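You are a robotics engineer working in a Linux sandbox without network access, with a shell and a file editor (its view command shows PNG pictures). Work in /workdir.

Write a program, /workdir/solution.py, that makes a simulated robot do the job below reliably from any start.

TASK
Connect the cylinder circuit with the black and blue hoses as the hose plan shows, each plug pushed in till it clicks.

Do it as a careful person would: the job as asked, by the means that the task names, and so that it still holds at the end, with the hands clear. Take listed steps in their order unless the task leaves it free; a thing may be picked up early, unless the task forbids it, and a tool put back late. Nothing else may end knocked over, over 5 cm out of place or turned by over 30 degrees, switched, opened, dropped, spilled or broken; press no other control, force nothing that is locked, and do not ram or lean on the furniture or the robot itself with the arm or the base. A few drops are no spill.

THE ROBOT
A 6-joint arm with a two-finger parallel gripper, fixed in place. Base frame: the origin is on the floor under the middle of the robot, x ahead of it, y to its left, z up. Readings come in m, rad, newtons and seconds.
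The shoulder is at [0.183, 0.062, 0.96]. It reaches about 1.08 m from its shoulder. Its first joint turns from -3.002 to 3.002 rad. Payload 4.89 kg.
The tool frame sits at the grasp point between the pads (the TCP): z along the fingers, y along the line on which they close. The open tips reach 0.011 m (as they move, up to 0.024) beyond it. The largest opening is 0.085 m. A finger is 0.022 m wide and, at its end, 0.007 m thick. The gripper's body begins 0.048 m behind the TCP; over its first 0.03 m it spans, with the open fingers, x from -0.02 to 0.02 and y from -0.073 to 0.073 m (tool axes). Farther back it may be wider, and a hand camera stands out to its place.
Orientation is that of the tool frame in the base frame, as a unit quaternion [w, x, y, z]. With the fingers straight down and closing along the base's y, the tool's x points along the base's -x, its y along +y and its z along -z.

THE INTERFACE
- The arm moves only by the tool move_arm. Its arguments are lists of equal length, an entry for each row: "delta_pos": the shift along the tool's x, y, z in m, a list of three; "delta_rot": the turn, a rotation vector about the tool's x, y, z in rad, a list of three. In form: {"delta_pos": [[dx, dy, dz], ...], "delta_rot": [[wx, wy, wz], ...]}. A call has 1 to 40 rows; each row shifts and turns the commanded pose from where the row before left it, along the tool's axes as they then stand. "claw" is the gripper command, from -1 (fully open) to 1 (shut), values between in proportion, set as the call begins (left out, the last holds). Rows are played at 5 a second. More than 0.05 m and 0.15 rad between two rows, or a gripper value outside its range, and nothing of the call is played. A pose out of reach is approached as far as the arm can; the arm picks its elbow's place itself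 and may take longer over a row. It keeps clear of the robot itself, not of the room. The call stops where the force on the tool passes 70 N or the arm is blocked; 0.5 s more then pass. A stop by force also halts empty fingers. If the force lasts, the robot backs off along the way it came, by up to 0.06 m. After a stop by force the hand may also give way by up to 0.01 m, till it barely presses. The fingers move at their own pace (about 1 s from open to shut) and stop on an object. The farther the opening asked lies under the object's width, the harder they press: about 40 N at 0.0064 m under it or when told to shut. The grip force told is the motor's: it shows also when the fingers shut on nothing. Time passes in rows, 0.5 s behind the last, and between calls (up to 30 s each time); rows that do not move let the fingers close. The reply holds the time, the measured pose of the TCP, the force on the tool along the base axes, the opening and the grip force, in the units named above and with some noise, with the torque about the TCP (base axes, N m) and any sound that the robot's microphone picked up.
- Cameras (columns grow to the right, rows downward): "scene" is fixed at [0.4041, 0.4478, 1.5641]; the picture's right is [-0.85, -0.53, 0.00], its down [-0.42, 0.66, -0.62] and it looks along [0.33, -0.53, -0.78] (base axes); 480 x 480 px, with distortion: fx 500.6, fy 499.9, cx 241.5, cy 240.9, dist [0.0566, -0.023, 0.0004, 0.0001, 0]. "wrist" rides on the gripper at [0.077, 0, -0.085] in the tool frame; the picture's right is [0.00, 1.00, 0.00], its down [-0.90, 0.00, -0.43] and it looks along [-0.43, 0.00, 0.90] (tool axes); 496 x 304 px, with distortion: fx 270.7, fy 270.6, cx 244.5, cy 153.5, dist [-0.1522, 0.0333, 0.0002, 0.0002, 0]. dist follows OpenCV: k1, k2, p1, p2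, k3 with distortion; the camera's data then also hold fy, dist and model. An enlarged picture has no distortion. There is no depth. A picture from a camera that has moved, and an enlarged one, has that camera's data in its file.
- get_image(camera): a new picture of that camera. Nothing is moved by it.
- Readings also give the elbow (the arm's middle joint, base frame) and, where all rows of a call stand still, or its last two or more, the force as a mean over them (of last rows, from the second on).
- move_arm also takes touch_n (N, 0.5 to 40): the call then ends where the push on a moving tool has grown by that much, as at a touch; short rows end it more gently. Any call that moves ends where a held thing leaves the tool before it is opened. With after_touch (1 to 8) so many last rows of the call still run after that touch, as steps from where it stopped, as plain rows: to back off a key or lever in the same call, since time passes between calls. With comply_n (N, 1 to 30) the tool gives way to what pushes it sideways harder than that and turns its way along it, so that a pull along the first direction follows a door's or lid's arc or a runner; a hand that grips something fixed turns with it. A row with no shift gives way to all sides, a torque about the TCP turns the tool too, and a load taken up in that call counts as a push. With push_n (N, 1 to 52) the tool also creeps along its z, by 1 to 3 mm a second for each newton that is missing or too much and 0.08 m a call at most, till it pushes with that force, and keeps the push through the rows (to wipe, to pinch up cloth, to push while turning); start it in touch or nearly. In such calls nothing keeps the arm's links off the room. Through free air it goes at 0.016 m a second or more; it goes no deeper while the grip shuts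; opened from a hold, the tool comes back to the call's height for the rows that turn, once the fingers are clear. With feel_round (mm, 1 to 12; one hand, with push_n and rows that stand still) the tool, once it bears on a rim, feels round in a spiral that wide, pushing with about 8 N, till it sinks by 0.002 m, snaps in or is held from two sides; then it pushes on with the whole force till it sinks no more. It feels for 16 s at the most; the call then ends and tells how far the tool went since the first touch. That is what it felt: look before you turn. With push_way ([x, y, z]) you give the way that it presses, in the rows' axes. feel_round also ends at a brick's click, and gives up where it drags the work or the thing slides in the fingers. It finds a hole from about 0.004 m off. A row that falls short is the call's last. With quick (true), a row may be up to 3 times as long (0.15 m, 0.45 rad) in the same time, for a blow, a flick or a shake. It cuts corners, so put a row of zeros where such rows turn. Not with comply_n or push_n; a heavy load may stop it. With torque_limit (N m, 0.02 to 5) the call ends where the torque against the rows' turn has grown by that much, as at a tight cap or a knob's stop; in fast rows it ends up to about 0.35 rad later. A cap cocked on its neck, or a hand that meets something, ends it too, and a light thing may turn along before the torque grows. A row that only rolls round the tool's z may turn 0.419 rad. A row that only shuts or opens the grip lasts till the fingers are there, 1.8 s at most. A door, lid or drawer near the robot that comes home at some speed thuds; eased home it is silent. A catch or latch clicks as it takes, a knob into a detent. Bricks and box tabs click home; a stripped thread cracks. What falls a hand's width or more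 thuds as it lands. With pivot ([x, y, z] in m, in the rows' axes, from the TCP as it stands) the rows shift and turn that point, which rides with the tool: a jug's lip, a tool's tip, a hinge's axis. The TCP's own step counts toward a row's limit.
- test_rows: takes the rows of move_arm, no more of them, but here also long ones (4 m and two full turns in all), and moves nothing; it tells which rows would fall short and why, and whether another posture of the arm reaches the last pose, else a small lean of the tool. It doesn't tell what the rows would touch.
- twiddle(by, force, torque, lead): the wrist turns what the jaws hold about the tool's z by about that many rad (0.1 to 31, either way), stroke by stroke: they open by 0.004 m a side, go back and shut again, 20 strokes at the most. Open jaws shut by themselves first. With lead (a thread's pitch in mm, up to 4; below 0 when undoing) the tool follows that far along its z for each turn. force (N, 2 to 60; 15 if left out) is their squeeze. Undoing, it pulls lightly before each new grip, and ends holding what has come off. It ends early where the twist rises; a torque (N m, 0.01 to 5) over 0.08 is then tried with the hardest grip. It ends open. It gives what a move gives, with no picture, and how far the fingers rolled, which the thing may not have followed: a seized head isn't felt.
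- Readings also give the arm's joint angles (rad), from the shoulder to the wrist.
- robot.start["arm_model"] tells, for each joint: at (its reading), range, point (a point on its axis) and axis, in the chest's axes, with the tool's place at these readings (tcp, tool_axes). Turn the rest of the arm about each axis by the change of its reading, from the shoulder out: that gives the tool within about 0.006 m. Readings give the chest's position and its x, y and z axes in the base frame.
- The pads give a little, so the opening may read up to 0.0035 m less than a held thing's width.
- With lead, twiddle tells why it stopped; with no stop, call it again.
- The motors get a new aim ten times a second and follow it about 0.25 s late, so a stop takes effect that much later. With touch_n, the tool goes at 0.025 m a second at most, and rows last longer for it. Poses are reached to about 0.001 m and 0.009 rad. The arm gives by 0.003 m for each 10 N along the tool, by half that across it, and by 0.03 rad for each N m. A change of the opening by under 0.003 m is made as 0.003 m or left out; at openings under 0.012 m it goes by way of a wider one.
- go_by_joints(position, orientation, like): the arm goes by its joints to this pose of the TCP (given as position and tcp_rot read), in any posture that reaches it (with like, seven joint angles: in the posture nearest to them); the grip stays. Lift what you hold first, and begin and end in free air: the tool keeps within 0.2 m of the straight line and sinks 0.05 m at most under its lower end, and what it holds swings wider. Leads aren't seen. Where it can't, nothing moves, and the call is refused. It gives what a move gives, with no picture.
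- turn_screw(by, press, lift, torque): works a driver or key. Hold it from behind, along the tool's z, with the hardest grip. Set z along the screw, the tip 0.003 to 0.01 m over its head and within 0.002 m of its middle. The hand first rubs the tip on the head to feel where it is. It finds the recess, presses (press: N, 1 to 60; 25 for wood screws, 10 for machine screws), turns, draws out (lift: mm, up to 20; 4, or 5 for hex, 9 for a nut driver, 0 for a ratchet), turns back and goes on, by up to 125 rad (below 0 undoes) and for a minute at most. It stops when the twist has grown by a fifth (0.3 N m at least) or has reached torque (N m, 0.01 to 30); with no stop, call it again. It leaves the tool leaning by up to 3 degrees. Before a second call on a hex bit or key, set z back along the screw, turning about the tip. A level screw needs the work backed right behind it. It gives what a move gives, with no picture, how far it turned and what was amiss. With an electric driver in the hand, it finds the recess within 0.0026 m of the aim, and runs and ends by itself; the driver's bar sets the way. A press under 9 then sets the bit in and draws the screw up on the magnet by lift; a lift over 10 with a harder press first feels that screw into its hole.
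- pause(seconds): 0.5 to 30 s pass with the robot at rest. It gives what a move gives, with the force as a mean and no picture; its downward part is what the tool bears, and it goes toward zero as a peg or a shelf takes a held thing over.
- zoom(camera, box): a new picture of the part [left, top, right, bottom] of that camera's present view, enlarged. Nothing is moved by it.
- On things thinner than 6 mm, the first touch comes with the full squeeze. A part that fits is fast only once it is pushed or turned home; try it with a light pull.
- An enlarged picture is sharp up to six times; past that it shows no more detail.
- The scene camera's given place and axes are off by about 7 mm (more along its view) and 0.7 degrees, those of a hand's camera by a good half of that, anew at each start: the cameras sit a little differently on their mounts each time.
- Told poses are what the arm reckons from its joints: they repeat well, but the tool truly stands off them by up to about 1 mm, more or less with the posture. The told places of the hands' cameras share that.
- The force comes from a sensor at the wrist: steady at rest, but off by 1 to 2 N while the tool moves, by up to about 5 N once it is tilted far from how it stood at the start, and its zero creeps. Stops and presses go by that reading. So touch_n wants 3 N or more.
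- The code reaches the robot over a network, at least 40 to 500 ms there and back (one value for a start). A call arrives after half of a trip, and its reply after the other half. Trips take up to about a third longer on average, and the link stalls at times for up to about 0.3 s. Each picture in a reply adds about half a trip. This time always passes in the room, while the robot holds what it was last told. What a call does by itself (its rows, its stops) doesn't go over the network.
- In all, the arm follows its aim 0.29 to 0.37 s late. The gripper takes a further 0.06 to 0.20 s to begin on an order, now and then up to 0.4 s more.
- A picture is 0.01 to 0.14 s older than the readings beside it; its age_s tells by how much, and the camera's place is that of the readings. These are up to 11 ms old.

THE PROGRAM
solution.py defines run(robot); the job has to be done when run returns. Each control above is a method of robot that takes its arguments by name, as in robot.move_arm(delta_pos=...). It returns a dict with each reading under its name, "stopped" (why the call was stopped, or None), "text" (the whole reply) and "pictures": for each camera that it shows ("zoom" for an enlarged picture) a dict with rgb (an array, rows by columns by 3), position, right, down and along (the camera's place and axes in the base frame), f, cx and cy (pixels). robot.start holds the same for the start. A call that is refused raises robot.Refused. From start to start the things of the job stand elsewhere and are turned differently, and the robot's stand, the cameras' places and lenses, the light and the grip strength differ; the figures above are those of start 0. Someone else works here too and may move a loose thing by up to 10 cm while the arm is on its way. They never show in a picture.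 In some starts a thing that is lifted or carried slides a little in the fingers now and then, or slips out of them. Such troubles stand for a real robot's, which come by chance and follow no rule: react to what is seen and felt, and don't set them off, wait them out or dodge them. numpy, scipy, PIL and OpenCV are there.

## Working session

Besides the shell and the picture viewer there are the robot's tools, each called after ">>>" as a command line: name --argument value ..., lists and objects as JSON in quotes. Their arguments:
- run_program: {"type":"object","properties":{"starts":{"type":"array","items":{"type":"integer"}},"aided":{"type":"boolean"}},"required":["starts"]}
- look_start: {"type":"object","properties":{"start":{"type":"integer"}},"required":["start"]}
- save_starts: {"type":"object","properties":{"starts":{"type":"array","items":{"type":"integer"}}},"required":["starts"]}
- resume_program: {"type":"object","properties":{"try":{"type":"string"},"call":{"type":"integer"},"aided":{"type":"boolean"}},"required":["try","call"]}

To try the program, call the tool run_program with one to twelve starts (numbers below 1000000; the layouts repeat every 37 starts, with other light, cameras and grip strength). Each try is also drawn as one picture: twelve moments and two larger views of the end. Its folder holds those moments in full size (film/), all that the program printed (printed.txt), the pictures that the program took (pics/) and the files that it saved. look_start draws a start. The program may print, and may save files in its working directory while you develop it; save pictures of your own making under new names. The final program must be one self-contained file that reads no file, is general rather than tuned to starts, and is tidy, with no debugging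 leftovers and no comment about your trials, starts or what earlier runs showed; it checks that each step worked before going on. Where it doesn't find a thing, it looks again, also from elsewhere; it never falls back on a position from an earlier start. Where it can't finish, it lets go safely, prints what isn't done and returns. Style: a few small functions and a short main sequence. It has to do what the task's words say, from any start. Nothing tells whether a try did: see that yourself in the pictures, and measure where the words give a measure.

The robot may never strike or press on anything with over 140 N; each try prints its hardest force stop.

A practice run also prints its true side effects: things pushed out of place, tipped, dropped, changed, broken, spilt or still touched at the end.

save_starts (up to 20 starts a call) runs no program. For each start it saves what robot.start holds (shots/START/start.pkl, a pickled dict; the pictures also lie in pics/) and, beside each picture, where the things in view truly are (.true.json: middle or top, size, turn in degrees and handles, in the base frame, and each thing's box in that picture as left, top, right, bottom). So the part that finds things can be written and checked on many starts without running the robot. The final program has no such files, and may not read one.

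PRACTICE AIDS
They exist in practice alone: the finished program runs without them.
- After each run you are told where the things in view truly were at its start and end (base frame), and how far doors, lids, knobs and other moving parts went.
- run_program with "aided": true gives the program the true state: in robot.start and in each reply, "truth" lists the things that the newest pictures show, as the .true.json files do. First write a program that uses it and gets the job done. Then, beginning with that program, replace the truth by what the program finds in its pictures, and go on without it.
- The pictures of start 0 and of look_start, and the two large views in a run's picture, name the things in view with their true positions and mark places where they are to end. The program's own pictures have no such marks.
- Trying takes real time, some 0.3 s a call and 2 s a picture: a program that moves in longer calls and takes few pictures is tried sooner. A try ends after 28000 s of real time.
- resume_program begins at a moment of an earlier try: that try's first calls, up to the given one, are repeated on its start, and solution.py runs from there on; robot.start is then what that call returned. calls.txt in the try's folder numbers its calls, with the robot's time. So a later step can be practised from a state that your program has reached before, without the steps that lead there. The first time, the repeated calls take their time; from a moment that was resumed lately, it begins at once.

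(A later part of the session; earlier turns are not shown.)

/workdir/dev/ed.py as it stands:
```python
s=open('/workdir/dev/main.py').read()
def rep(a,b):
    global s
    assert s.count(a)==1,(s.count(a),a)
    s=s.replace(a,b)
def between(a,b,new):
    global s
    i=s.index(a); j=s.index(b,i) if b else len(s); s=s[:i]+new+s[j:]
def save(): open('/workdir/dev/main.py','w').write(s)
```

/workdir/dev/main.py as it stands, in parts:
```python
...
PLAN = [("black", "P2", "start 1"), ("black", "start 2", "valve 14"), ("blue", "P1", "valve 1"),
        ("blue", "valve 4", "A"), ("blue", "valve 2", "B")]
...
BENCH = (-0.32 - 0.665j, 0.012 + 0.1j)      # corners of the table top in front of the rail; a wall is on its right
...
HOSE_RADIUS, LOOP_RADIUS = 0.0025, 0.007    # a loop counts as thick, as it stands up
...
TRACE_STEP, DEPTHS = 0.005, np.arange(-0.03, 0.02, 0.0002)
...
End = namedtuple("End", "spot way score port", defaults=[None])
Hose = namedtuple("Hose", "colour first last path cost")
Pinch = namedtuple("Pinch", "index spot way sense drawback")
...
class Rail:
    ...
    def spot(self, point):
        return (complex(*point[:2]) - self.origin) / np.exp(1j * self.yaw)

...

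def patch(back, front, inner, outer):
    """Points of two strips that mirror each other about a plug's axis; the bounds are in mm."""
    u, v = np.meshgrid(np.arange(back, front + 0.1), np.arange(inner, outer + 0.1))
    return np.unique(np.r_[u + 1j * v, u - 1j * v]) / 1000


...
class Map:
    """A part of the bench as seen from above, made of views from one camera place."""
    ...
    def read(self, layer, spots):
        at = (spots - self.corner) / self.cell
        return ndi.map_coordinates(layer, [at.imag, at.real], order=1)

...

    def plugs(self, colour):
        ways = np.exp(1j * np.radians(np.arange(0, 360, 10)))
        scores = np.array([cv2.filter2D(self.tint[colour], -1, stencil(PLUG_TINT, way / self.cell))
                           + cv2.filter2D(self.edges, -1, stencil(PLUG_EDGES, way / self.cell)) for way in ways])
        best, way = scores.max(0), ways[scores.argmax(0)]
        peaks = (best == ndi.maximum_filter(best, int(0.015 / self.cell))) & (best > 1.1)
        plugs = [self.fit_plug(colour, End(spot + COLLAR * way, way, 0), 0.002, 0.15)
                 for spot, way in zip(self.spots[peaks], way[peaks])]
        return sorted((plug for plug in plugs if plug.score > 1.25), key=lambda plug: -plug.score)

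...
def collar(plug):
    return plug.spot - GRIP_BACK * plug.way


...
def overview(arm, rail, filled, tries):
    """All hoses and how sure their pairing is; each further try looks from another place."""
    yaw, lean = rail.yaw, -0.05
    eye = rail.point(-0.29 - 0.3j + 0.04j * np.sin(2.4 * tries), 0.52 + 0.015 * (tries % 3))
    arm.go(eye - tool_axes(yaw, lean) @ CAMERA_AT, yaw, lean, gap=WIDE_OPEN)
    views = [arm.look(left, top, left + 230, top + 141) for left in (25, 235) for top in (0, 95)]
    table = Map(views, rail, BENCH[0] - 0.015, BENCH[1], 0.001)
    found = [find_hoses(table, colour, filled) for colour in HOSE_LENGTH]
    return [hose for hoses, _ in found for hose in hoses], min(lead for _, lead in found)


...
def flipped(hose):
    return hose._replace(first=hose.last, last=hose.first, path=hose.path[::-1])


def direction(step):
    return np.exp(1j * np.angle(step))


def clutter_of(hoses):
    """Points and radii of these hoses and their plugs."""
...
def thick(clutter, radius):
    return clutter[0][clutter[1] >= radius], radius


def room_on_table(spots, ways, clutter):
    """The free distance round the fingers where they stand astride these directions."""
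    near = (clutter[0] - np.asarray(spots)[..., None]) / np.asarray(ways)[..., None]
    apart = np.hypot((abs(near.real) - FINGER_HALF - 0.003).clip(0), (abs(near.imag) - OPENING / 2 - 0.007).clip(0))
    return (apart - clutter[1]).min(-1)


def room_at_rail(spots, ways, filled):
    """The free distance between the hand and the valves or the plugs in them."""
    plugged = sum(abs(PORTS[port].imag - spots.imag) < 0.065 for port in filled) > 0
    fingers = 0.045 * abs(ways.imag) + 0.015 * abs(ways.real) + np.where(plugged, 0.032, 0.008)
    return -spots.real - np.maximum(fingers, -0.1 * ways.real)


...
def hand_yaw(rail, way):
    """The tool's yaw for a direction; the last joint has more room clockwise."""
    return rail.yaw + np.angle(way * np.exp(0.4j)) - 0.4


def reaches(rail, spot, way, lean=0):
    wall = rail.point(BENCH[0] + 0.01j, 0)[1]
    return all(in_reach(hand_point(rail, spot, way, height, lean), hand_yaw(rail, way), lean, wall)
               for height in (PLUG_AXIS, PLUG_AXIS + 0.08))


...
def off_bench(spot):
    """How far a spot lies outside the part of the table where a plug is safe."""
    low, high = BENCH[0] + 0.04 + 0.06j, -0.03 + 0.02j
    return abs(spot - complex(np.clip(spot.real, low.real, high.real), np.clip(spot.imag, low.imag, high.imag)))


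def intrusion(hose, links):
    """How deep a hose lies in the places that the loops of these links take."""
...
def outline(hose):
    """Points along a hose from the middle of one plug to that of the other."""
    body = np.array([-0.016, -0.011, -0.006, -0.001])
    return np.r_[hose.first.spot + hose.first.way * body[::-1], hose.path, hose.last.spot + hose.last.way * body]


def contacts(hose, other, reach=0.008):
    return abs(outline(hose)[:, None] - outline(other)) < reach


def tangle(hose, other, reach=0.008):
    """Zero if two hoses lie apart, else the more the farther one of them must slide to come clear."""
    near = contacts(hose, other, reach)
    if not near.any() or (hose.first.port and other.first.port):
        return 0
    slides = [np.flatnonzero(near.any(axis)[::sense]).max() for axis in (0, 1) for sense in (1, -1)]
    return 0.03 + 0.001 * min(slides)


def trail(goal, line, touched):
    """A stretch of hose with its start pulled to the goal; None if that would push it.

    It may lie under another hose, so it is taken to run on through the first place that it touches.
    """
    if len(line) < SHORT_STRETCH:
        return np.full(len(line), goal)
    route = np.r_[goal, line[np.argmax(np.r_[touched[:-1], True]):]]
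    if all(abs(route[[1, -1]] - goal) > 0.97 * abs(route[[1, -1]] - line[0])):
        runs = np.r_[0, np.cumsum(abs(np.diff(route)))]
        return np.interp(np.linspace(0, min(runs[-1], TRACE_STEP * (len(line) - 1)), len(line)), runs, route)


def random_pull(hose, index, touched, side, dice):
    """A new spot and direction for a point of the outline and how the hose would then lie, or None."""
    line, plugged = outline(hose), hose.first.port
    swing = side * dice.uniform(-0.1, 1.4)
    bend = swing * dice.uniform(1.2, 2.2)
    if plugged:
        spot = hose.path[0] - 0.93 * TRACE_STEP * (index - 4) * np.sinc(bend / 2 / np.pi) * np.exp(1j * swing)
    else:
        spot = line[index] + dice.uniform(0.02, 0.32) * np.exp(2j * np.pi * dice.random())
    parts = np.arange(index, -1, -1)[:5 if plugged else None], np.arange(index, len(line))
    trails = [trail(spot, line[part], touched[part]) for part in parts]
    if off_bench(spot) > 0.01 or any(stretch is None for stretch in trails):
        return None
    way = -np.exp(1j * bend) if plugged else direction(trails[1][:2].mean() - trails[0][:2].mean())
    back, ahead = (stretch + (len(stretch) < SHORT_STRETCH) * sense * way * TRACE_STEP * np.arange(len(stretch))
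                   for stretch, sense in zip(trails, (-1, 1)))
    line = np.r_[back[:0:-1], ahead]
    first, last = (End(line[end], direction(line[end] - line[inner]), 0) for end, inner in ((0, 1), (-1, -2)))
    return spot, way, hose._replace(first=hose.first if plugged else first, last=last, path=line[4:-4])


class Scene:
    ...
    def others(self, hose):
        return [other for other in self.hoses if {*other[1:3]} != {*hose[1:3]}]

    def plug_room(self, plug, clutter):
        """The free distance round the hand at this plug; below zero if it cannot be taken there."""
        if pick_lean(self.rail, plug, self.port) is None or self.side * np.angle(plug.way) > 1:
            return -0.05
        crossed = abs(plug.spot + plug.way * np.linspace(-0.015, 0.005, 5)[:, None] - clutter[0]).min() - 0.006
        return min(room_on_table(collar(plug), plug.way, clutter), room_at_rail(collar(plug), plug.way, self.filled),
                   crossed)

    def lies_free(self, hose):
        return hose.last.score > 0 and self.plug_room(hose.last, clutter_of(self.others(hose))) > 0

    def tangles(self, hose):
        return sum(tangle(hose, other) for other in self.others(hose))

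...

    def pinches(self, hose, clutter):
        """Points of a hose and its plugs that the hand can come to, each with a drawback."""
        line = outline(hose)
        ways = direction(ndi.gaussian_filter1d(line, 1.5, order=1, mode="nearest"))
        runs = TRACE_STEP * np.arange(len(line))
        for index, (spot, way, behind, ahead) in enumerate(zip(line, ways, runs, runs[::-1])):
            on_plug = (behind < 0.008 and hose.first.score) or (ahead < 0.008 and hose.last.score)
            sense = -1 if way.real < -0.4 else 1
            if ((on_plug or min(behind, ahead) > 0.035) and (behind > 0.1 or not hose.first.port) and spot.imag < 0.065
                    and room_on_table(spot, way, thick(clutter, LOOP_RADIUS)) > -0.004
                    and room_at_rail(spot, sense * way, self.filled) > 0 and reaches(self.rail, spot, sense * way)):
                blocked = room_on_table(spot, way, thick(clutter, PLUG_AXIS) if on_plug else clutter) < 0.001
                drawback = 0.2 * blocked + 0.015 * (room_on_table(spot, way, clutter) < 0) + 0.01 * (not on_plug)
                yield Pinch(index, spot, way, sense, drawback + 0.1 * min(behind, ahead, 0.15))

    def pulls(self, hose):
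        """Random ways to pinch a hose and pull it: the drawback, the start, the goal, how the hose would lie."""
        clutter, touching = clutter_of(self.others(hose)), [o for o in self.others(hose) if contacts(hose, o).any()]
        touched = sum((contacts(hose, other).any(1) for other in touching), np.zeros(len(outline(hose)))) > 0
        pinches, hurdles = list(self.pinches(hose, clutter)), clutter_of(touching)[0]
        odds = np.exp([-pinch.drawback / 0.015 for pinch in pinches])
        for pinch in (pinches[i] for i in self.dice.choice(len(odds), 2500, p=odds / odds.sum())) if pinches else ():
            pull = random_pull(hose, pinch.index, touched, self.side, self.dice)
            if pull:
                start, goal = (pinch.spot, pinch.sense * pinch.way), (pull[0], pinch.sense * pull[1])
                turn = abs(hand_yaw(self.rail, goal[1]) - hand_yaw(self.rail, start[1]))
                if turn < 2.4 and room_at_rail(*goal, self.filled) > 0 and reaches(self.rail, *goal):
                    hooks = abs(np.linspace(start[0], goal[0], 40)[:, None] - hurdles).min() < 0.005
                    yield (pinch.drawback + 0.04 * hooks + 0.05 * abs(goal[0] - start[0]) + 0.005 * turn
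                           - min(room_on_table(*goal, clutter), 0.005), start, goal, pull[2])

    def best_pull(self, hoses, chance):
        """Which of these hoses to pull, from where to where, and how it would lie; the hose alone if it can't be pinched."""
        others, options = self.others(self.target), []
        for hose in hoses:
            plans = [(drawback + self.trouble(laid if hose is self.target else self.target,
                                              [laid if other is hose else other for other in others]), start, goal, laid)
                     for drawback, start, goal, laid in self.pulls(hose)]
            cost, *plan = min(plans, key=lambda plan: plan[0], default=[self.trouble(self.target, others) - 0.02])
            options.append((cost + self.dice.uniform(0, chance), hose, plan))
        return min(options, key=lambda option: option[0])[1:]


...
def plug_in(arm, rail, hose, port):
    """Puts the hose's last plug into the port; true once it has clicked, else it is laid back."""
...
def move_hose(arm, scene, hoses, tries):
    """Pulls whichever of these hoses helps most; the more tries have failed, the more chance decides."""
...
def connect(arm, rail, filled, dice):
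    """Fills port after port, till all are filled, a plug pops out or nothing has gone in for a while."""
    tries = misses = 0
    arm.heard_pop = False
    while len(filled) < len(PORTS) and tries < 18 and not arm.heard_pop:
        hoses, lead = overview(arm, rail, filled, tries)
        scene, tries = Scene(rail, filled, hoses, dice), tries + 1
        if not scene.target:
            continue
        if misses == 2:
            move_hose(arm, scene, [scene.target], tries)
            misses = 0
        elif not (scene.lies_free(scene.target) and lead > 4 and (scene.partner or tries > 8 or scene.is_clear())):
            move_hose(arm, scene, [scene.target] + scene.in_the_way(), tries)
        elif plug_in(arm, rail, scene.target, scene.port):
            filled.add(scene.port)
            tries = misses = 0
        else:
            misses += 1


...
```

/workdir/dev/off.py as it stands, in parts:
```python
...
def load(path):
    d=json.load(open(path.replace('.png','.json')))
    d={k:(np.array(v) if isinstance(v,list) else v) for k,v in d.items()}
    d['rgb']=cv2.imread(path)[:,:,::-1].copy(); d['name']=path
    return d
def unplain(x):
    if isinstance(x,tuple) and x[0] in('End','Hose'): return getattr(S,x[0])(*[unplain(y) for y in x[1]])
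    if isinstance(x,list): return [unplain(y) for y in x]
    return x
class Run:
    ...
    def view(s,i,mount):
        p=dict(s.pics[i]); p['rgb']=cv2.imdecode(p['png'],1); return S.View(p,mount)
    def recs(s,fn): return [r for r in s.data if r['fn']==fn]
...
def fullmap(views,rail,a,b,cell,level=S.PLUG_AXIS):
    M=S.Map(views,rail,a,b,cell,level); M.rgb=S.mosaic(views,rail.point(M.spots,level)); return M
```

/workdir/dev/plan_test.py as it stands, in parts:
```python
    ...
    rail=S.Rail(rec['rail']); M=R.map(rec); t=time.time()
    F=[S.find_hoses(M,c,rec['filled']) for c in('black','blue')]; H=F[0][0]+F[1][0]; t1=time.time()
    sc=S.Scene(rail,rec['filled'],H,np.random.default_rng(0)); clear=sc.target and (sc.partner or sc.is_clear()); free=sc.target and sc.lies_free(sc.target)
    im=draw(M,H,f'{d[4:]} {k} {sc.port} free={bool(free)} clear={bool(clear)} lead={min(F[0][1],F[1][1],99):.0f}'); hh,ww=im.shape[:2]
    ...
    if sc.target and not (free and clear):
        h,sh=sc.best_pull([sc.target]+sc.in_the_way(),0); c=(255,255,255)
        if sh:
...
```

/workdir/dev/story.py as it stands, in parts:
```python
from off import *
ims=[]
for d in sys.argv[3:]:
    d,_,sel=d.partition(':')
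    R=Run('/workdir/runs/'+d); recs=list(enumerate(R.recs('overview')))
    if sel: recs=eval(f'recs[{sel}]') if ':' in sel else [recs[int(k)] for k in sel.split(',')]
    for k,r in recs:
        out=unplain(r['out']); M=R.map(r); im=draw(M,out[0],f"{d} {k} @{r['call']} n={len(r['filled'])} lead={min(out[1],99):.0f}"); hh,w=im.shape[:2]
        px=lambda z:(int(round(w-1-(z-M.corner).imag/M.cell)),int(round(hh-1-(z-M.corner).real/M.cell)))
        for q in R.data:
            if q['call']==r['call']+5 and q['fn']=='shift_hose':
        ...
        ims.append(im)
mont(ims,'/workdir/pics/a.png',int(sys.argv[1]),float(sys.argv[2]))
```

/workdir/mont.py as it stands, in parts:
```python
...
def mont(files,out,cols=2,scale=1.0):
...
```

View /workdir/pics/a.png

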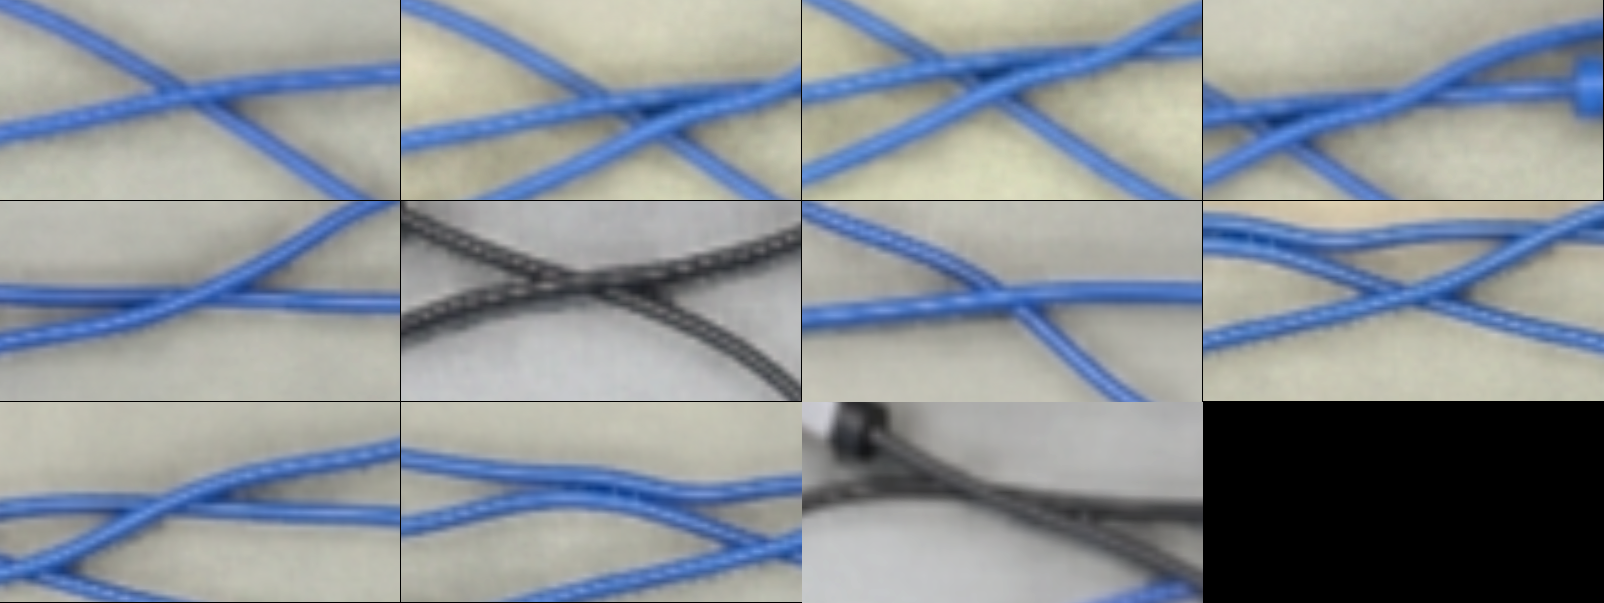

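```bash
cd /workdir/dev; cat > t21.py <<'E'
from off import *
from itertools import combinations
from scipy import ndimage as ndi
import os
C=[]
for d in sorted(glob.glob('/workdir/runs/01[5-9]_*')):
    R=Run(d); seen=[]
    for k,rec in enumerate(R.recs('overview')):
        rail=S.Rail(rec['rail']); H=unplain(rec['out'])[0]; M=None
        for a,b in combinations(H,2):
            D=abs(a.path[:,None]-b.path)
            if D.min()<0.003 and not a.first.port and not b.first.port and a.cost<8 and b.cost<8:
                z=a.path[D.min(1).argmin()]
                if any(abs(z-s)<0.01 for s in seen): continue
                seen.append(z); V=[R.view(i,rec['mount']) for i in rec['views']]
                M=M or S.Map(V,rail,S.BENCH[0]-0.015,S.BENCH[1],0.001)
                m=fullmap(V,rail,z-0.015-0.03j,z+0.015+0.03j,0.0003)
                C.append(dict(name=d[-11:]+f':{k}',z=z,a=a,b=b,M=M,rgb=m.rgb,corner=m.corner))
for c in C: c['M'].spots=None; c['M'].edges=None
pickle.dump(C,open('/tmp/cross.pkl','wb')); print(len(C))
E
python3 t21.py
cat > t22.py <<'E'
from off import *
from scipy import ndimage as ndi
C=pickle.load(open('/tmp/cross.pkl','rb'))
def shade(M,h):
    fine=np.interp(np.arange(0,len(h.path)-1,0.2),np.arange(len(h.path)),h.path)
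    n=1j*S.direction(np.gradient(fine))
    P=fine[:,None]+n[:,None]*np.array([-0.001,0,0.001])
    dark=M.read(M.tint['black'],P); blue=M.read(M.tint['blue'],P)
    if h.colour=='blue': v=dark.min(1)
    else: v=dark.mean(1)+2*blue.min(1)
    v=ndi.gaussian_filter1d(v,1)
    return fine,v-ndi.median_filter(v,101,mode='mirror')
ims=[]
for c in C:
    s=[]
    for h,o in((c['a'],c['b']),(c['b'],c['a'])):
        f,v=shade(c['M'],h); near=(abs(f[:,None]-o.path).min(1)<0.008)&(abs(f-c['z'])<0.03); s.append(v[near].max())
    c['s']=s
    im=np.ascontiguousarray(np.rot90((c['rgb']*170).clip(0,255).astype(np.uint8))[:,::-1,::-1]); hh,w=im.shape[:2]
    top=c['a'] if s[0]<s[1] else c['b']
    for z in top.path:
        if abs(z-c['z'])>0.02: cv2.circle(im,(int(w-1-(z-c['corner']).imag/0.0003),int(hh-1-(z-c['corner']).real/0.0003)),2,(0,0,255),-1)
    cv2.putText(im,f'{len(ims)} {min(s):.2f} {max(s):.2f}',(2,12),0,0.45,(0,0,0),1); ims.append(im)
mont(ims[:63],'/workdir/pics/a.png',9,1)
E
python3 t22.py
```

```text
54
```

View /workdir/pics/a.png

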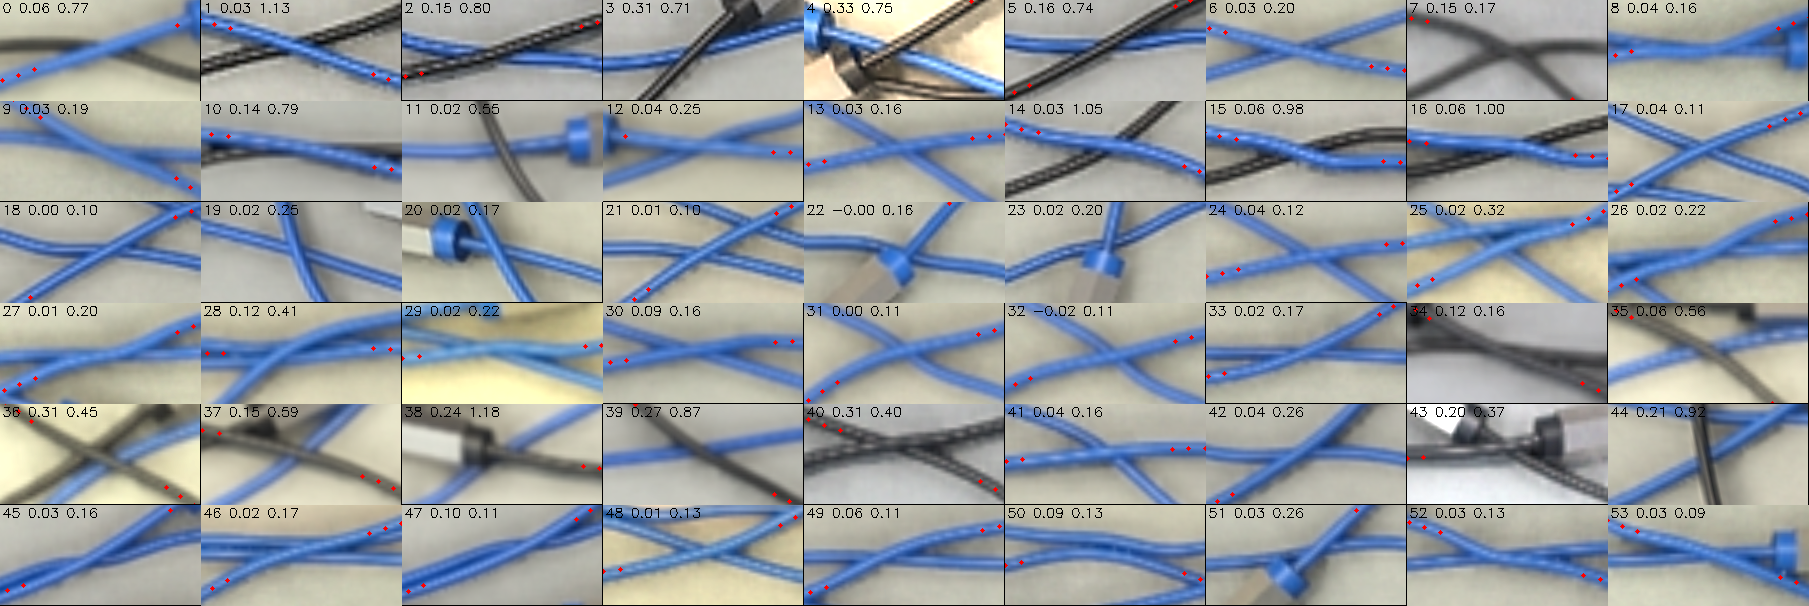

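```bash
cd /workdir/dev; cat > /tmp/p.py <<'E'
import sys; sys.path.insert(0,'/workdir/dev')
import ed
ed.rep('Hose = namedtuple("Hose", "colour first last path cost")','Hose = namedtuple("Hose", "colour first last path cost shade", defaults=[None])')
ed.rep('''    def plugs(self, colour):''','''    def shade(self, hose):
        """How much darker than usual, or how much hidden, a hose is at each point of its outline."""
        fine = np.interp(np.arange(-0.4, len(hose.path) - 0.5, 0.2), np.arange(len(hose.path)), hose.path)
        strip = fine[:, None] + direction(np.gradient(fine))[:, None] * np.array([-0.001j, 0, 0.001j])
        dark, blue = (self.read(self.tint[colour], strip) for colour in ("black", "blue"))
        dim = ndi.gaussian_filter1d(dark.min(1) if hose.colour == "blue" else dark.mean(1) + 2 * blue.min(1), 1)
        return np.pad((dim - ndi.median_filter(dim, 101, mode="mirror")).reshape(-1, 5).max(1), 4, constant_values=0.1)

    def plugs(self, colour):''')
ed.rep("return [hose for hoses, _ in found for hose in hoses], min(lead for _, lead in found)",
       "hoses = [hose._replace(shade=table.shade(hose)) for hoses, _ in found for hose in hoses]\n    return hoses, min(lead for _, lead in found)")
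ed.rep("last=hose.first, path=hose.path[::-1])","last=hose.first, path=hose.path[::-1], shade=hose.shade[::-1])")
ed.rep('''def direction(step):
    return np.exp(1j * np.angle(step))


''','')
ed.rep('''def patch(back''','''def direction(step):
    return np.exp(1j * np.angle(step))


def patch(back''')
ed.between('def tangle(','def trail(','''def lies_under(hose, other):
    """The lower of two hoses is shaded where they cross; a loop is always taken to be on top."""
    near = contacts(hose, other)
    return near.any() and (bool(other.last.port) or hose.shade[near.any(1)].max() > 0.7 * other.shade[near.any(0)].max())


def tangle(hose, other):
    """Zero if two hoses lie apart, else the more the farther one of them must slide to come clear."""
    near = contacts(hose, other, 0.013)
    if not near.any() or (hose.first.port and other.first.port):
        return 0
    slides = [np.flatnonzero(near.any(axis)[::sense]).max() for axis in (0, 1) for sense in (1, -1)]
    return 0.03 + 0.001 * min(slides)


''')
ed.between('def trail(','    if len(line) <','''def trail(goal, line, covered):
    """A stretch of hose with its start pulled to the goal; None if that would push it.

    It runs on through the first place where another hose lies on it.
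    """
''')
ed.rep("np.r_[touched[:-1], True]","np.r_[covered[:-1], True]")
ed.rep("def random_pull(hose, index, touched, side, dice):","def random_pull(hose, index, covered, side, dice):")
ed.rep("trail(spot, line[part], touched[part])","trail(spot, line[part], covered[part])")
ed.rep('''    way = -np.exp(1j * bend) if plugged else direction(trails[1][:2].mean() - trails[0][:2].mean())
''','''    to_first, to_last = (stretch[:2].mean() - spot for stretch in trails)
    if (to_first * to_last.conjugate()).real > 0:
        return None
    way = -np.exp(1j * bend) if plugged else direction(to_last - to_first)
''')
ed.between('    def tangles(self','    def pinches(','''    def covers(self, hose):
        """The hoses that lie on this one and would be caught up with it."""
        return [other for other in self.others(hose)
                if not (hose.first.port and other.first.port) and lies_under(hose, other)]

    def handiness(self, hose):
        return 0.1 * self.lies_free(hose) - 0.3 * len(self.covers(hose)) + 2 * hose.path.real.mean() + hose.path.imag.mean()

    def mislaid(self, hose, is_target):
        """How far a loose hose lies among the loops or where the next loop is to lie."""
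        return 0 if hose.first.port else intrusion(hose, self.closed + ([] if is_target else [self.link]))

    def is_clear(self):
        """Whether the target can be connected without catching up or covering another hose."""
        mislaid = [self.mislaid(hose, False) for hose in self.others(self.target)] + [self.mislaid(self.target, True)]
        return not self.covers(self.target) and (self.partner or max(mislaid) < 0.012)

    def in_the_way(self):
        """The loose hoses that lie on the target, crowd its plug or are mislaid."""
        return [hose for hose in self.others(self.target) if not hose.first.port and (
            lies_under(self.target, hose) or abs(outline(hose) - collar(self.target.last)).min() < 0.03
            or self.mislaid(hose, False) > 0.012)]

    def trouble(self, target, others, weights):
        """How far the hoses are from lying apart, on the bench and clear of the loops, with the target's plug free."""
        room = self.plug_room(target.last, clutter_of(others))
        total = (0.03 * (room < 0.003) - min(room, 0.02) + 0.03 * max(abs(hand_yaw(self.rail, target.last.way) + 0.2) - 2.1, 0)
                 + sum(weight * tangle(target, other) for other, weight in zip(others, weights))
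                 + 0.3 * sum(tangle(*pair) for pair in combinations(others, 2)))
        for hose in [target] + others:
            total += self.mislaid(hose, hose is target) + 2 * sum(off_bench(end.spot) for end in hose[1:3] if not end.port)
        return total + sum(0.15 * intrusion(hose, [link for link in PLAN if link[0] == hose.colour])
                           for hose in others if not hose.first.port)

''')
ed.rep('''        clutter, touching = clutter_of(self.others(hose)), [o for o in self.others(hose) if contacts(hose, o).any()]
        touched = sum((contacts(hose, other).any(1) for other in touching), np.zeros(len(outline(hose)))) > 0
        pinches, hurdles = list(self.pinches(hose, clutter)), clutter_of(touching)[0]
''','''        clutter, hurdles = clutter_of(self.others(hose)), clutter_of(self.covers(hose))[0]
        pinches, covered = list(self.pinches(hose, clutter)), abs(outline(hose)[:, None] - hurdles).min(1) < 0.008
''')
ed.rep("random_pull(hose, pinch.index, touched,","random_pull(hose, pinch.index, covered,")
ed.rep('''            plans = [(drawback + self.trouble(laid if hose is self.target else self.target,
                                              [laid if other is hose else other for other in others]), start, goal, laid)
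                     for drawback, start, goal, laid in self.pulls(hose)]
            cost, *plan = min(plans, key=lambda plan: plan[0], default=[self.trouble(self.target, others) - 0.02])
''','''            weights = [1.5 if other is hose or lies_under(self.target, other) else 0.3 for other in others]
            plans = [(drawback + self.trouble(laid if hose is self.target else self.target,
                                              [laid if other is hose else other for other in others], weights), start, goal, laid)
                     for drawback, start, goal, laid in self.pulls(hose)]
            cost, *plan = min(plans, key=lambda plan: plan[0], default=[self.trouble(self.target, others, weights) - 0.02])
''')
ed.rep("(scene.partner or tries > 8 or scene.is_clear())","(tries > 8 or scene.is_clear())")
ed.save()
E
python3 /tmp/p.py
sed -i 's/H=F\[0\]\[0\]+F\[1\]\[0\];/H=[h._replace(shade=M.shade(h)) for h in F[0][0]+F[1][0]];/; s/(sc.partner or sc.is_clear())/sc.is_clear()/' plan_test.py
python3 plan_test.py 3 0.8 019_start3:0,6,7,8,12,10 019_start6:5,6 019_start8:0,9,10 019_start7:0
```

```text
2.8 0.5 | 2.6 1.7 | 2.6 1.3 | 2.8 4.0 | 2.7 1.1 | 2.7 3.0 | 2.3 0.0 | 2.6 3.2 | 2.7 1.5 | 2.6 1.8 | 2.7 1.8 | 2.7 1.3 | 
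```

View /workdir/pics/a.png

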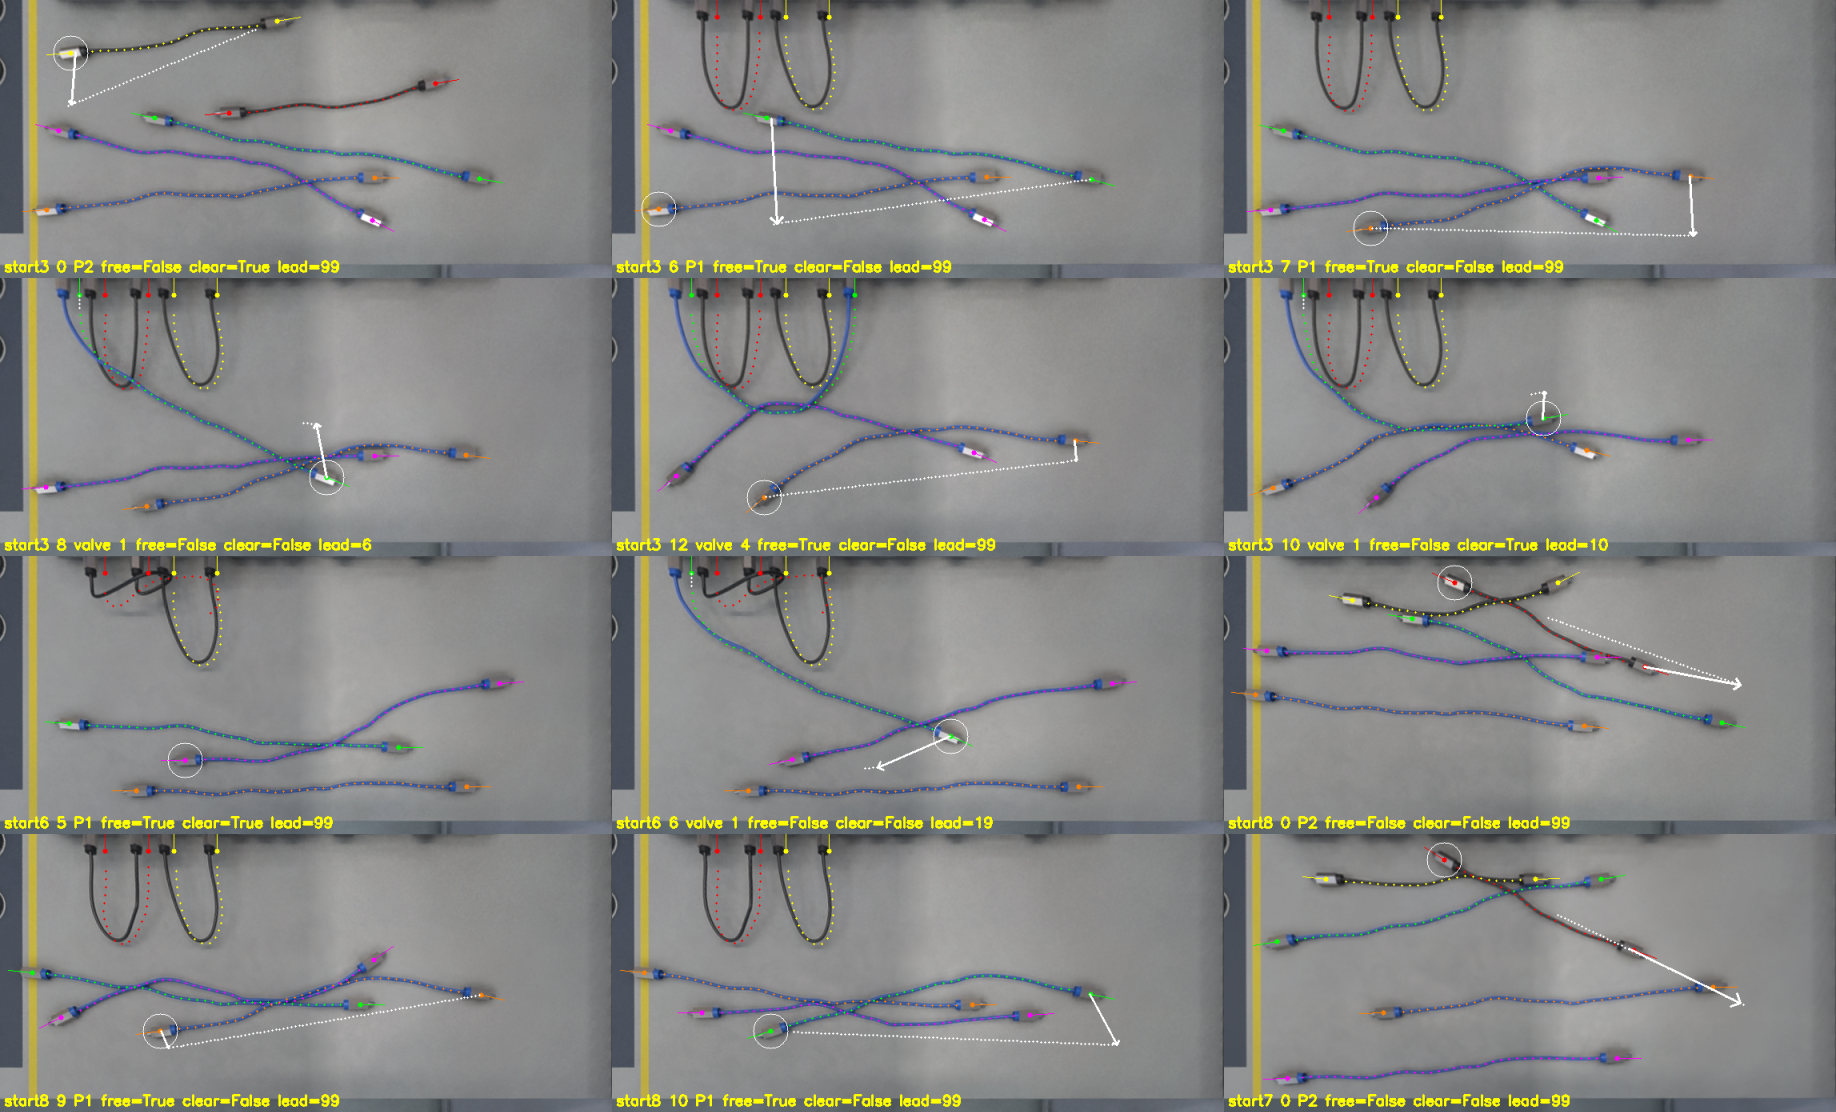

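```bash
cd /workdir/dev; cat > /tmp/p.py <<'E'
import sys; sys.path.insert(0,'/workdir/dev')
import ed
ed.between('    route = np.r_[goal, line[np.argmax','def random_pull','''    via = np.argmax(np.r_[covered[:-1], True])
    if all(abs(line[[via, -1]] - goal) > 0.97 * abs(line[[via, -1]] - line[0])):
        old, new = (np.linspace(start, line[via], via + 1) for start in (line[0], goal))
        slack = abs(np.diff(line[:via + 1])).sum() + 0.002 - abs(line[via] - np.array([line[0], goal]))
        route = np.r_[new + (line[:via + 1] - old) * np.clip(slack[1] / slack[0], 0.1, 1) ** 0.5, line[via + 1:]]
        runs = np.r_[0, np.cumsum(abs(np.diff(route)))]
        return np.interp(np.linspace(0, min(runs[-1], TRACE_STEP * (len(line) - 1)), len(line)), runs, route)


''')
ed.rep("self.target = max(options, key=self.handiness, default=None)","self.target = min(options, key=lambda hose: self.trouble(hose) - 0.1 * hose.path.real.mean(), default=None)")
ed.between('    def handiness(','    def mislaid(','')
ed.between('    def is_clear(','    def pinches(','''    def culprits(self):
        """The hoses that keep the target from being connected, or would be caught up or covered by it."""
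        target, free, covers = self.target, self.lies_free(self.target), self.covers(self.target)
        found = [hose for hose in self.others(target) if not hose.first.port and (
            lies_under(target, hose) or (not self.partner and self.mislaid(hose, False) > 0.012)
            or (not free and abs(outline(hose) - collar(target.last)).min() < 0.03))]
        return found + [target] * bool(covers or not free or self.mislaid(target, True) > 0.012)

    def trouble(self, target, moved=None, laid=None):
        """How far the hoses are from lying apart, on the bench and clear of the loops, with the target's plug free.

        One of them may be thought of as moved and laid anew.
        """
        others = self.others(target)
        weights = [1.5 if other is moved or lies_under(target, other) else 0.2 for other in others]
        target, *others = [laid if hose is moved else hose for hose in [target] + others]
        room, yaw = self.plug_room(target.last, clutter_of(others)), hand_yaw(self.rail, target.last.way)
        total = (0.03 * (room < 0.003) - min(room, 0.02) + 0.03 * max(abs(yaw + 0.2) - 2.1, 0)
                 + sum(weight * tangle(target, other) for other, weight in zip(others, weights))
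                 + 0.2 * sum(tangle(*pair) for pair in combinations(others, 2))
                 + 0.15 * sum(intrusion(hose, [link for link in PLAN if link[0] == hose.colour])
                              for hose in others if not hose.first.port))
        return total + sum(self.mislaid(hose, hose is target) + 2 * sum(off_bench(end.spot) for end in hose[1:3] if not end.port)
                           for hose in [target] + others)

''')
ed.rep('''                    hooks = abs(np.linspace(start[0], goal[0], 40)[:, None] - hurdles).min() < 0.005
                    yield (pinch.drawback + 0.04 * hooks''','''                    hooks = (abs(np.linspace(start[0], goal[0], 40)[:, None] - hurdles).min() < 0.005
                             or bool(hose.first.port) and covered[:pinch.index].any())
                    yield (pinch.drawback + 0.07 * hooks''')
ed.between('        others, options = self.others(self.target), []','            options.append((cost +','''        options = []
        for hose in hoses:
            plans = [(drawback + self.trouble(self.target, hose, laid), start, goal, laid)
                     for drawback, start, goal, laid in self.pulls(hose)]
            cost, *plan = min(plans, key=lambda plan: plan[0], default=[self.trouble(self.target) - 0.02])
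''')
ed.between('        if misses == 2:','        elif plug_in(','''        if lead < 4 or misses == 2 or not scene.lies_free(scene.target) or (tries <= 8 and scene.culprits()):
            move_hose(arm, scene, scene.culprits() or [scene.target], tries)
            misses = 0
''')
ed.save()
E
python3 /tmp/p.py
sed -i 's/sc.target and sc.is_clear()/sc.target and not sc.culprits()/; s/\[sc.target\]+sc.in_the_way()/sc.culprits()/' plan_test.py
python3 plan_test.py 3 0.8 019_start3:0,6,7,8,12,10 019_start6:5,6 019_start8:0,9,10 019_start7:0
```

```text
2.7 0.6 | 2.6 0.6 | 2.5 0.6 | 2.6 4.6 | 2.7 0.5 | 2.7 3.4 | 2.3 0.0 | 2.6 3.8 | 2.8 2.6 | 2.5 1.2 | 2.5 0.6 | 2.7 1.5 | 
```

View /workdir/pics/a.png

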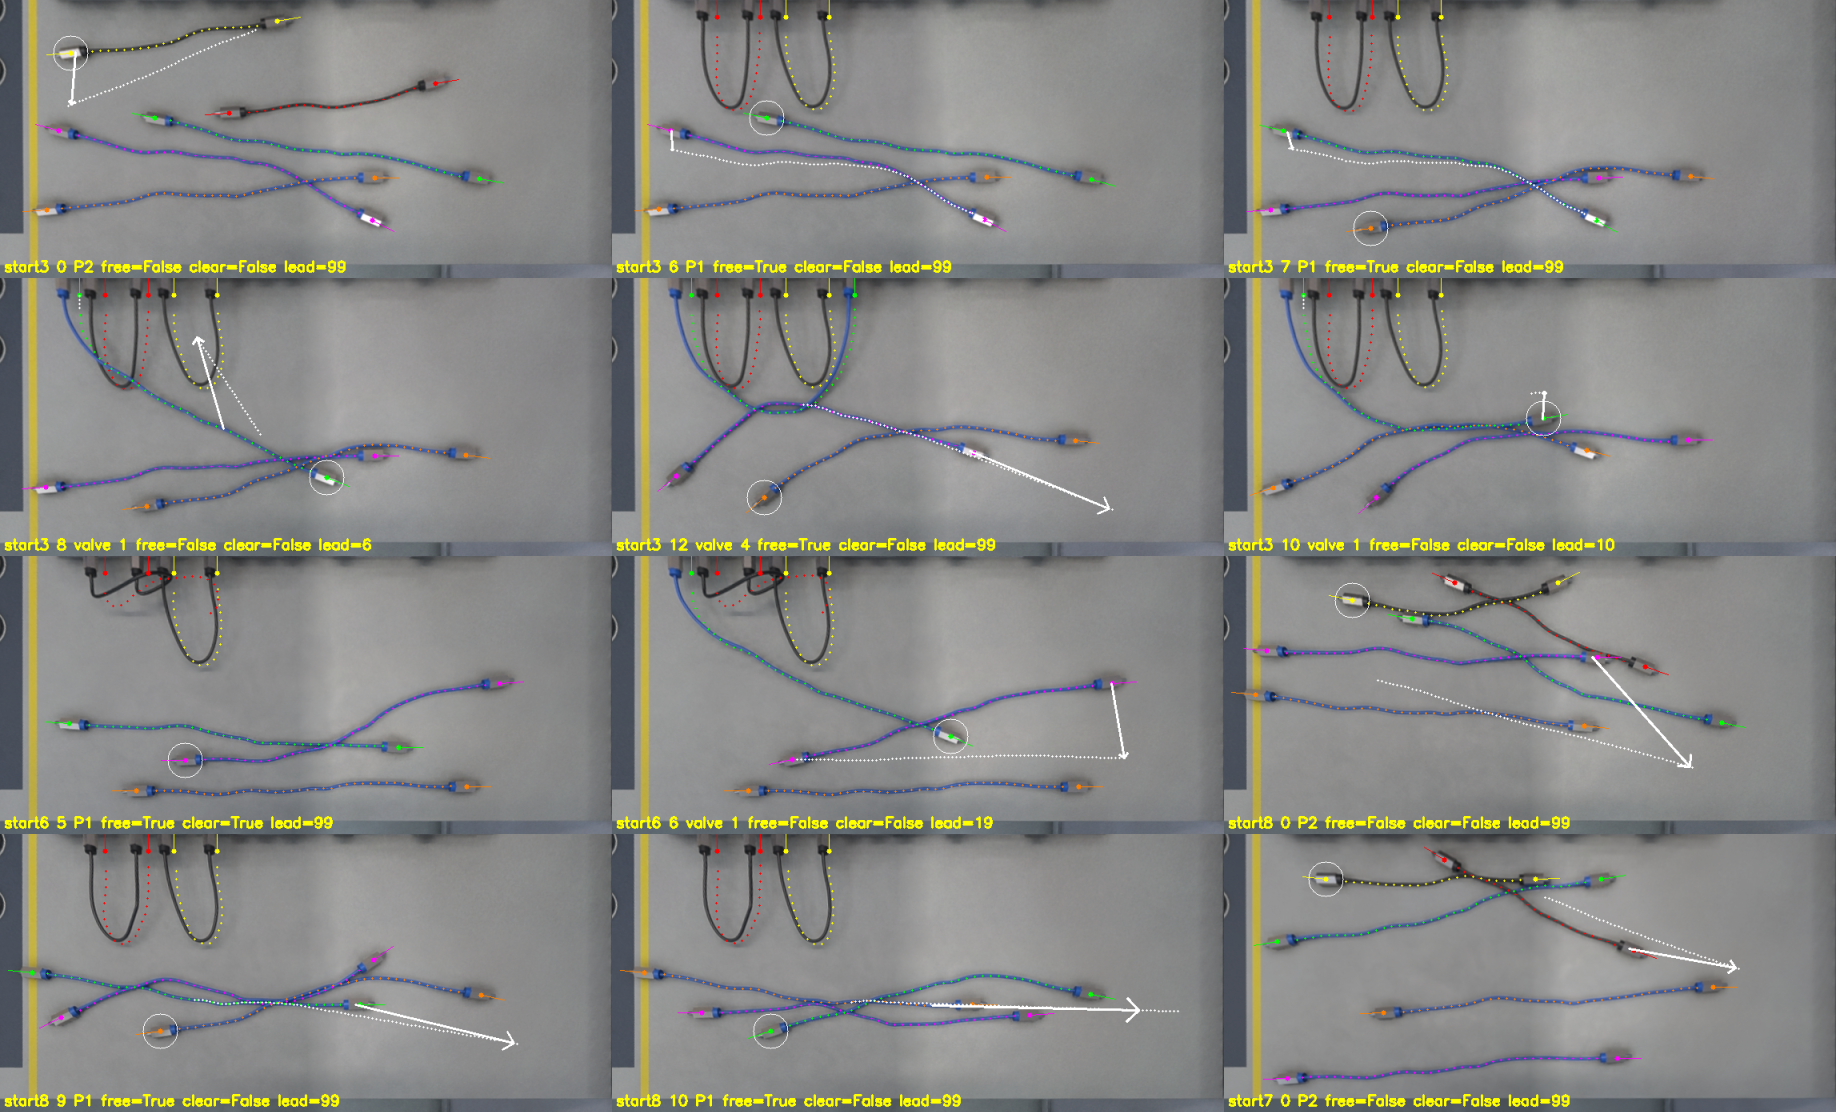

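```bash
cd /workdir/dev; cat > /tmp/p.py <<'E'
import sys; sys.path.insert(0,'/workdir/dev')
import ed
ed.rep('''    if (to_first * to_last.conjugate()).real > 0:
        return None
    way = -np.exp(1j * bend) if plugged else direction(to_last - to_first)
''','''    way = -np.exp(1j * bend) if plugged else direction(to_last - to_first)
    if (to_first * to_last.conjugate()).real > 0 or (to_last / way).real < -1e-6:
        return None
''')
ed.rep('''                if turn < 2.4 and room_at_rail(*goal, self.filled) > 0 and reaches(self.rail, *goal):
''','''                if turn < 2.4 and self.has_room(*goal, clutter):
''')
ed.rep('''            if ((on_plug or min(behind, ahead) > 0.035) and (behind > 0.1 or not hose.first.port) and spot.imag < 0.065
                    and room_on_table(spot, way, thick(clutter, LOOP_RADIUS)) > -0.004
                    and room_at_rail(spot, sense * way, self.filled) > 0 and reaches(self.rail, spot, sense * way)):
''','''            if ((on_plug or min(behind, ahead) > 0.035) and (behind > 0.1 or not hose.first.port)
                    and self.has_room(spot, sense * way, clutter)):
''')
ed.rep('''    def pinches(self''','''    def has_room(self, spot, way, clutter):
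        """Whether the hand can come down here, clear of the loops and the rail."""
        return (spot.imag < 0.065 and room_on_table(spot, way, thick(clutter, LOOP_RADIUS)) > -0.004
                and room_at_rail(spot, way, self.filled) > 0 and reaches(self.rail, spot, way))

    def pinches(self''')
ed.save()
E
python3 /tmp/p.py; python3 story.py 3 0.9 019_start6:0:3; ls ../runs/019_start6/film ../runs/019_start6; sed -n '/> plug_in @47/,/< plug_in/p' ../runs/019_start6/log.txt | cut -c1-150 | head -50
```

```text
../runs/019_start6:
calls.txt
data.pkl
film
film.png
log.txt
pics
printed.txt
solution.py

../runs/019_start6/film:
00_0s.png
01_24s.png
02_62s.png
03_92s.png
04_122s.png
05_165s.png
06_232s.png
07_298s.png
08_369s.png
09_463s.png
10_647s.png
11_733s.png
> plug_in @47 . Rail(0.9189+0.1101j,0.7405,0.0009) Hose(black,End(-10.0-32.0j,0deg,2.00,P2),End(-42.0-218.2j,-56deg,2.04,None),2.8) start 1
> look_closely @47 . Rail(0.9189+0.1101j,0.7405,0.0009) black End(-42.0-218.2j,-56deg,2.04,None) 0
    #48 t=78.8 p=[0.8616, -0.087, 0.8436] F=[0.63, -0.38, -0.35] gap=0.0853 g=0.0 
< look_closely End(-41.4-219.0j,-56deg,1.68,None)
> pick @49 . Rail(0.9189+0.1101j,0.7405,0.0009) End(-41.4-219.0j,-56deg,1.68,None) 0
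> touch_down @49 . Rail(0.9189+0.1101j,0.7405,0.0009) -0.0568-0.1958j 0.5535-0.8328j 0 0.0210
    #50 t=80.4 p=[0.8625, -0.0864, 0.8246] F=[0.42, -0.49, -0.01] gap=0.0217 g=0.0 
    #51 t=83.7 p=[0.8622, -0.0857, 0.7706] F=[0.29, -0.46, 0.34] gap=0.0217 g=0.0 
    #52 t=86.5 p=[0.8625, -0.0855, 0.7646] F=[0.4, -0.4, 0.7] gap=0.0217 g=0.2 stopped in row 11: the force on the tool changed by as much as was aske
    #53 t=87.8 p=[0.8625, -0.0855, 0.7646] F=[0.03, -0.31, 0.64] gap=0.0217 g=0.0 
< touch_down 0.0001
    #54 t=89.2 p=[0.8624, -0.0855, 0.7648] F=[0.05, -0.37, 0.67] gap=0.0124 g=0.1 
    #55 t=91.1 p=[0.8655, -0.0912, 0.7648] F=[-0.14, -0.29, 0.38] gap=0.0124 g=0.2 
    #56 t=92.5 p=[0.8655, -0.0912, 0.7649] F=[-0.12, -0.25, 0.42] gap=0.0115 g=30.9 
< pick 0.0001
> carry @56 . [0.864  0.024  0.7969] 0.0009 0.8249 6
    #57 t=96.0 p=[0.8657, -0.0911, 0.8252] F=[-0.1, -0.54, -0.22] gap=0.0115 g=30.4 
    #58 t=101.8 p=[0.8637, 0.0233, 0.825] F=[0.1, -0.4, 0.03] gap=0.0115 g=31.0 
    #59 t=104.0 p=[0.8636, 0.0241, 0.7966] F=[0.12, -0.29, 0.16] gap=0.0115 g=30.6 
< carry True
    #60 t=105.6 p=[0.8728, 0.0247, 0.7966] F=[-0.27, -0.61, -0.02] gap=0.0115 g=30.3 
> push @60 . Rail(0.9189+0.1101j,0.7405,0.0009) [0.884  0.024  0.7969] 32
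    #61 t=106.9 p=[0.8738, 0.0245, 0.7969] F=[-0.48, -0.54, -0.09] gap=0.0115 g=31.0 
    #62 t=108.3 p=[0.8748, 0.0244, 0.7965] F=[-1.18, -1.33, -0.75] gap=0.0115 g=31.3 
    #63 t=109.6 p=[0.876, 0.0241, 0.7966] F=[-3.96, -1.33, 0.48] gap=0.0115 g=31.1 
    #64 t=111.0 p=[0.8767, 0.0241, 0.7964] F=[-5.61, -1.39, 1.12] gap=0.0115 g=30.8 
    #65 t=112.3 p=[0.8775, 0.0241, 0.7962] F=[-8.18, -1.62, 1.74] gap=0.0115 g=30.5 
    #66 t=113.7 p=[0.8786, 0.0241, 0.7963] F=[-9.56, -1.69, 0.48] gap=0.0115 g=31.4 
    #67 t=115.0 p=[0.8794, 0.0243, 0.7962] F=[-12.78, -1.84, 0.97] gap=0.0115 g=31.0 
    #68 t=116.4 p=[0.8798, 0.0244, 0.7962] F=[-15.44, -2.03, 1.13] gap=0.0115 g=31.1 
    #69 t=117.7 p=[0.8806, 0.0242, 0.7961] F=[-18.97, -2.09, 1.17] gap=0.0115 g=30.8 
    #70 t=119.1 p=[0.8844, 0.0241, 0.7956] F=[-11.21, -2.34, -0.51] gap=0.0115 g=31.0 heard: snap
    #71 t=120.6 p=[0.8844, 0.024, 0.7954] F=[-3.24, -1.55, -1.56] gap=0.0115 g=30.9 
< push True
> let_go @71 .
    #72 t=121.8 p=[0.8852, 0.024, 0.7967] F=[-1.57, -0.55, -0.36] gap=0.0211 g=0.1 
    #73 t=123.7 p=[0.8848, 0.0242, 0.8769] F=[-0.28, -0.2, -0.14] gap=0.0211 g=0.0 
< let_go None
< plug_in True
```

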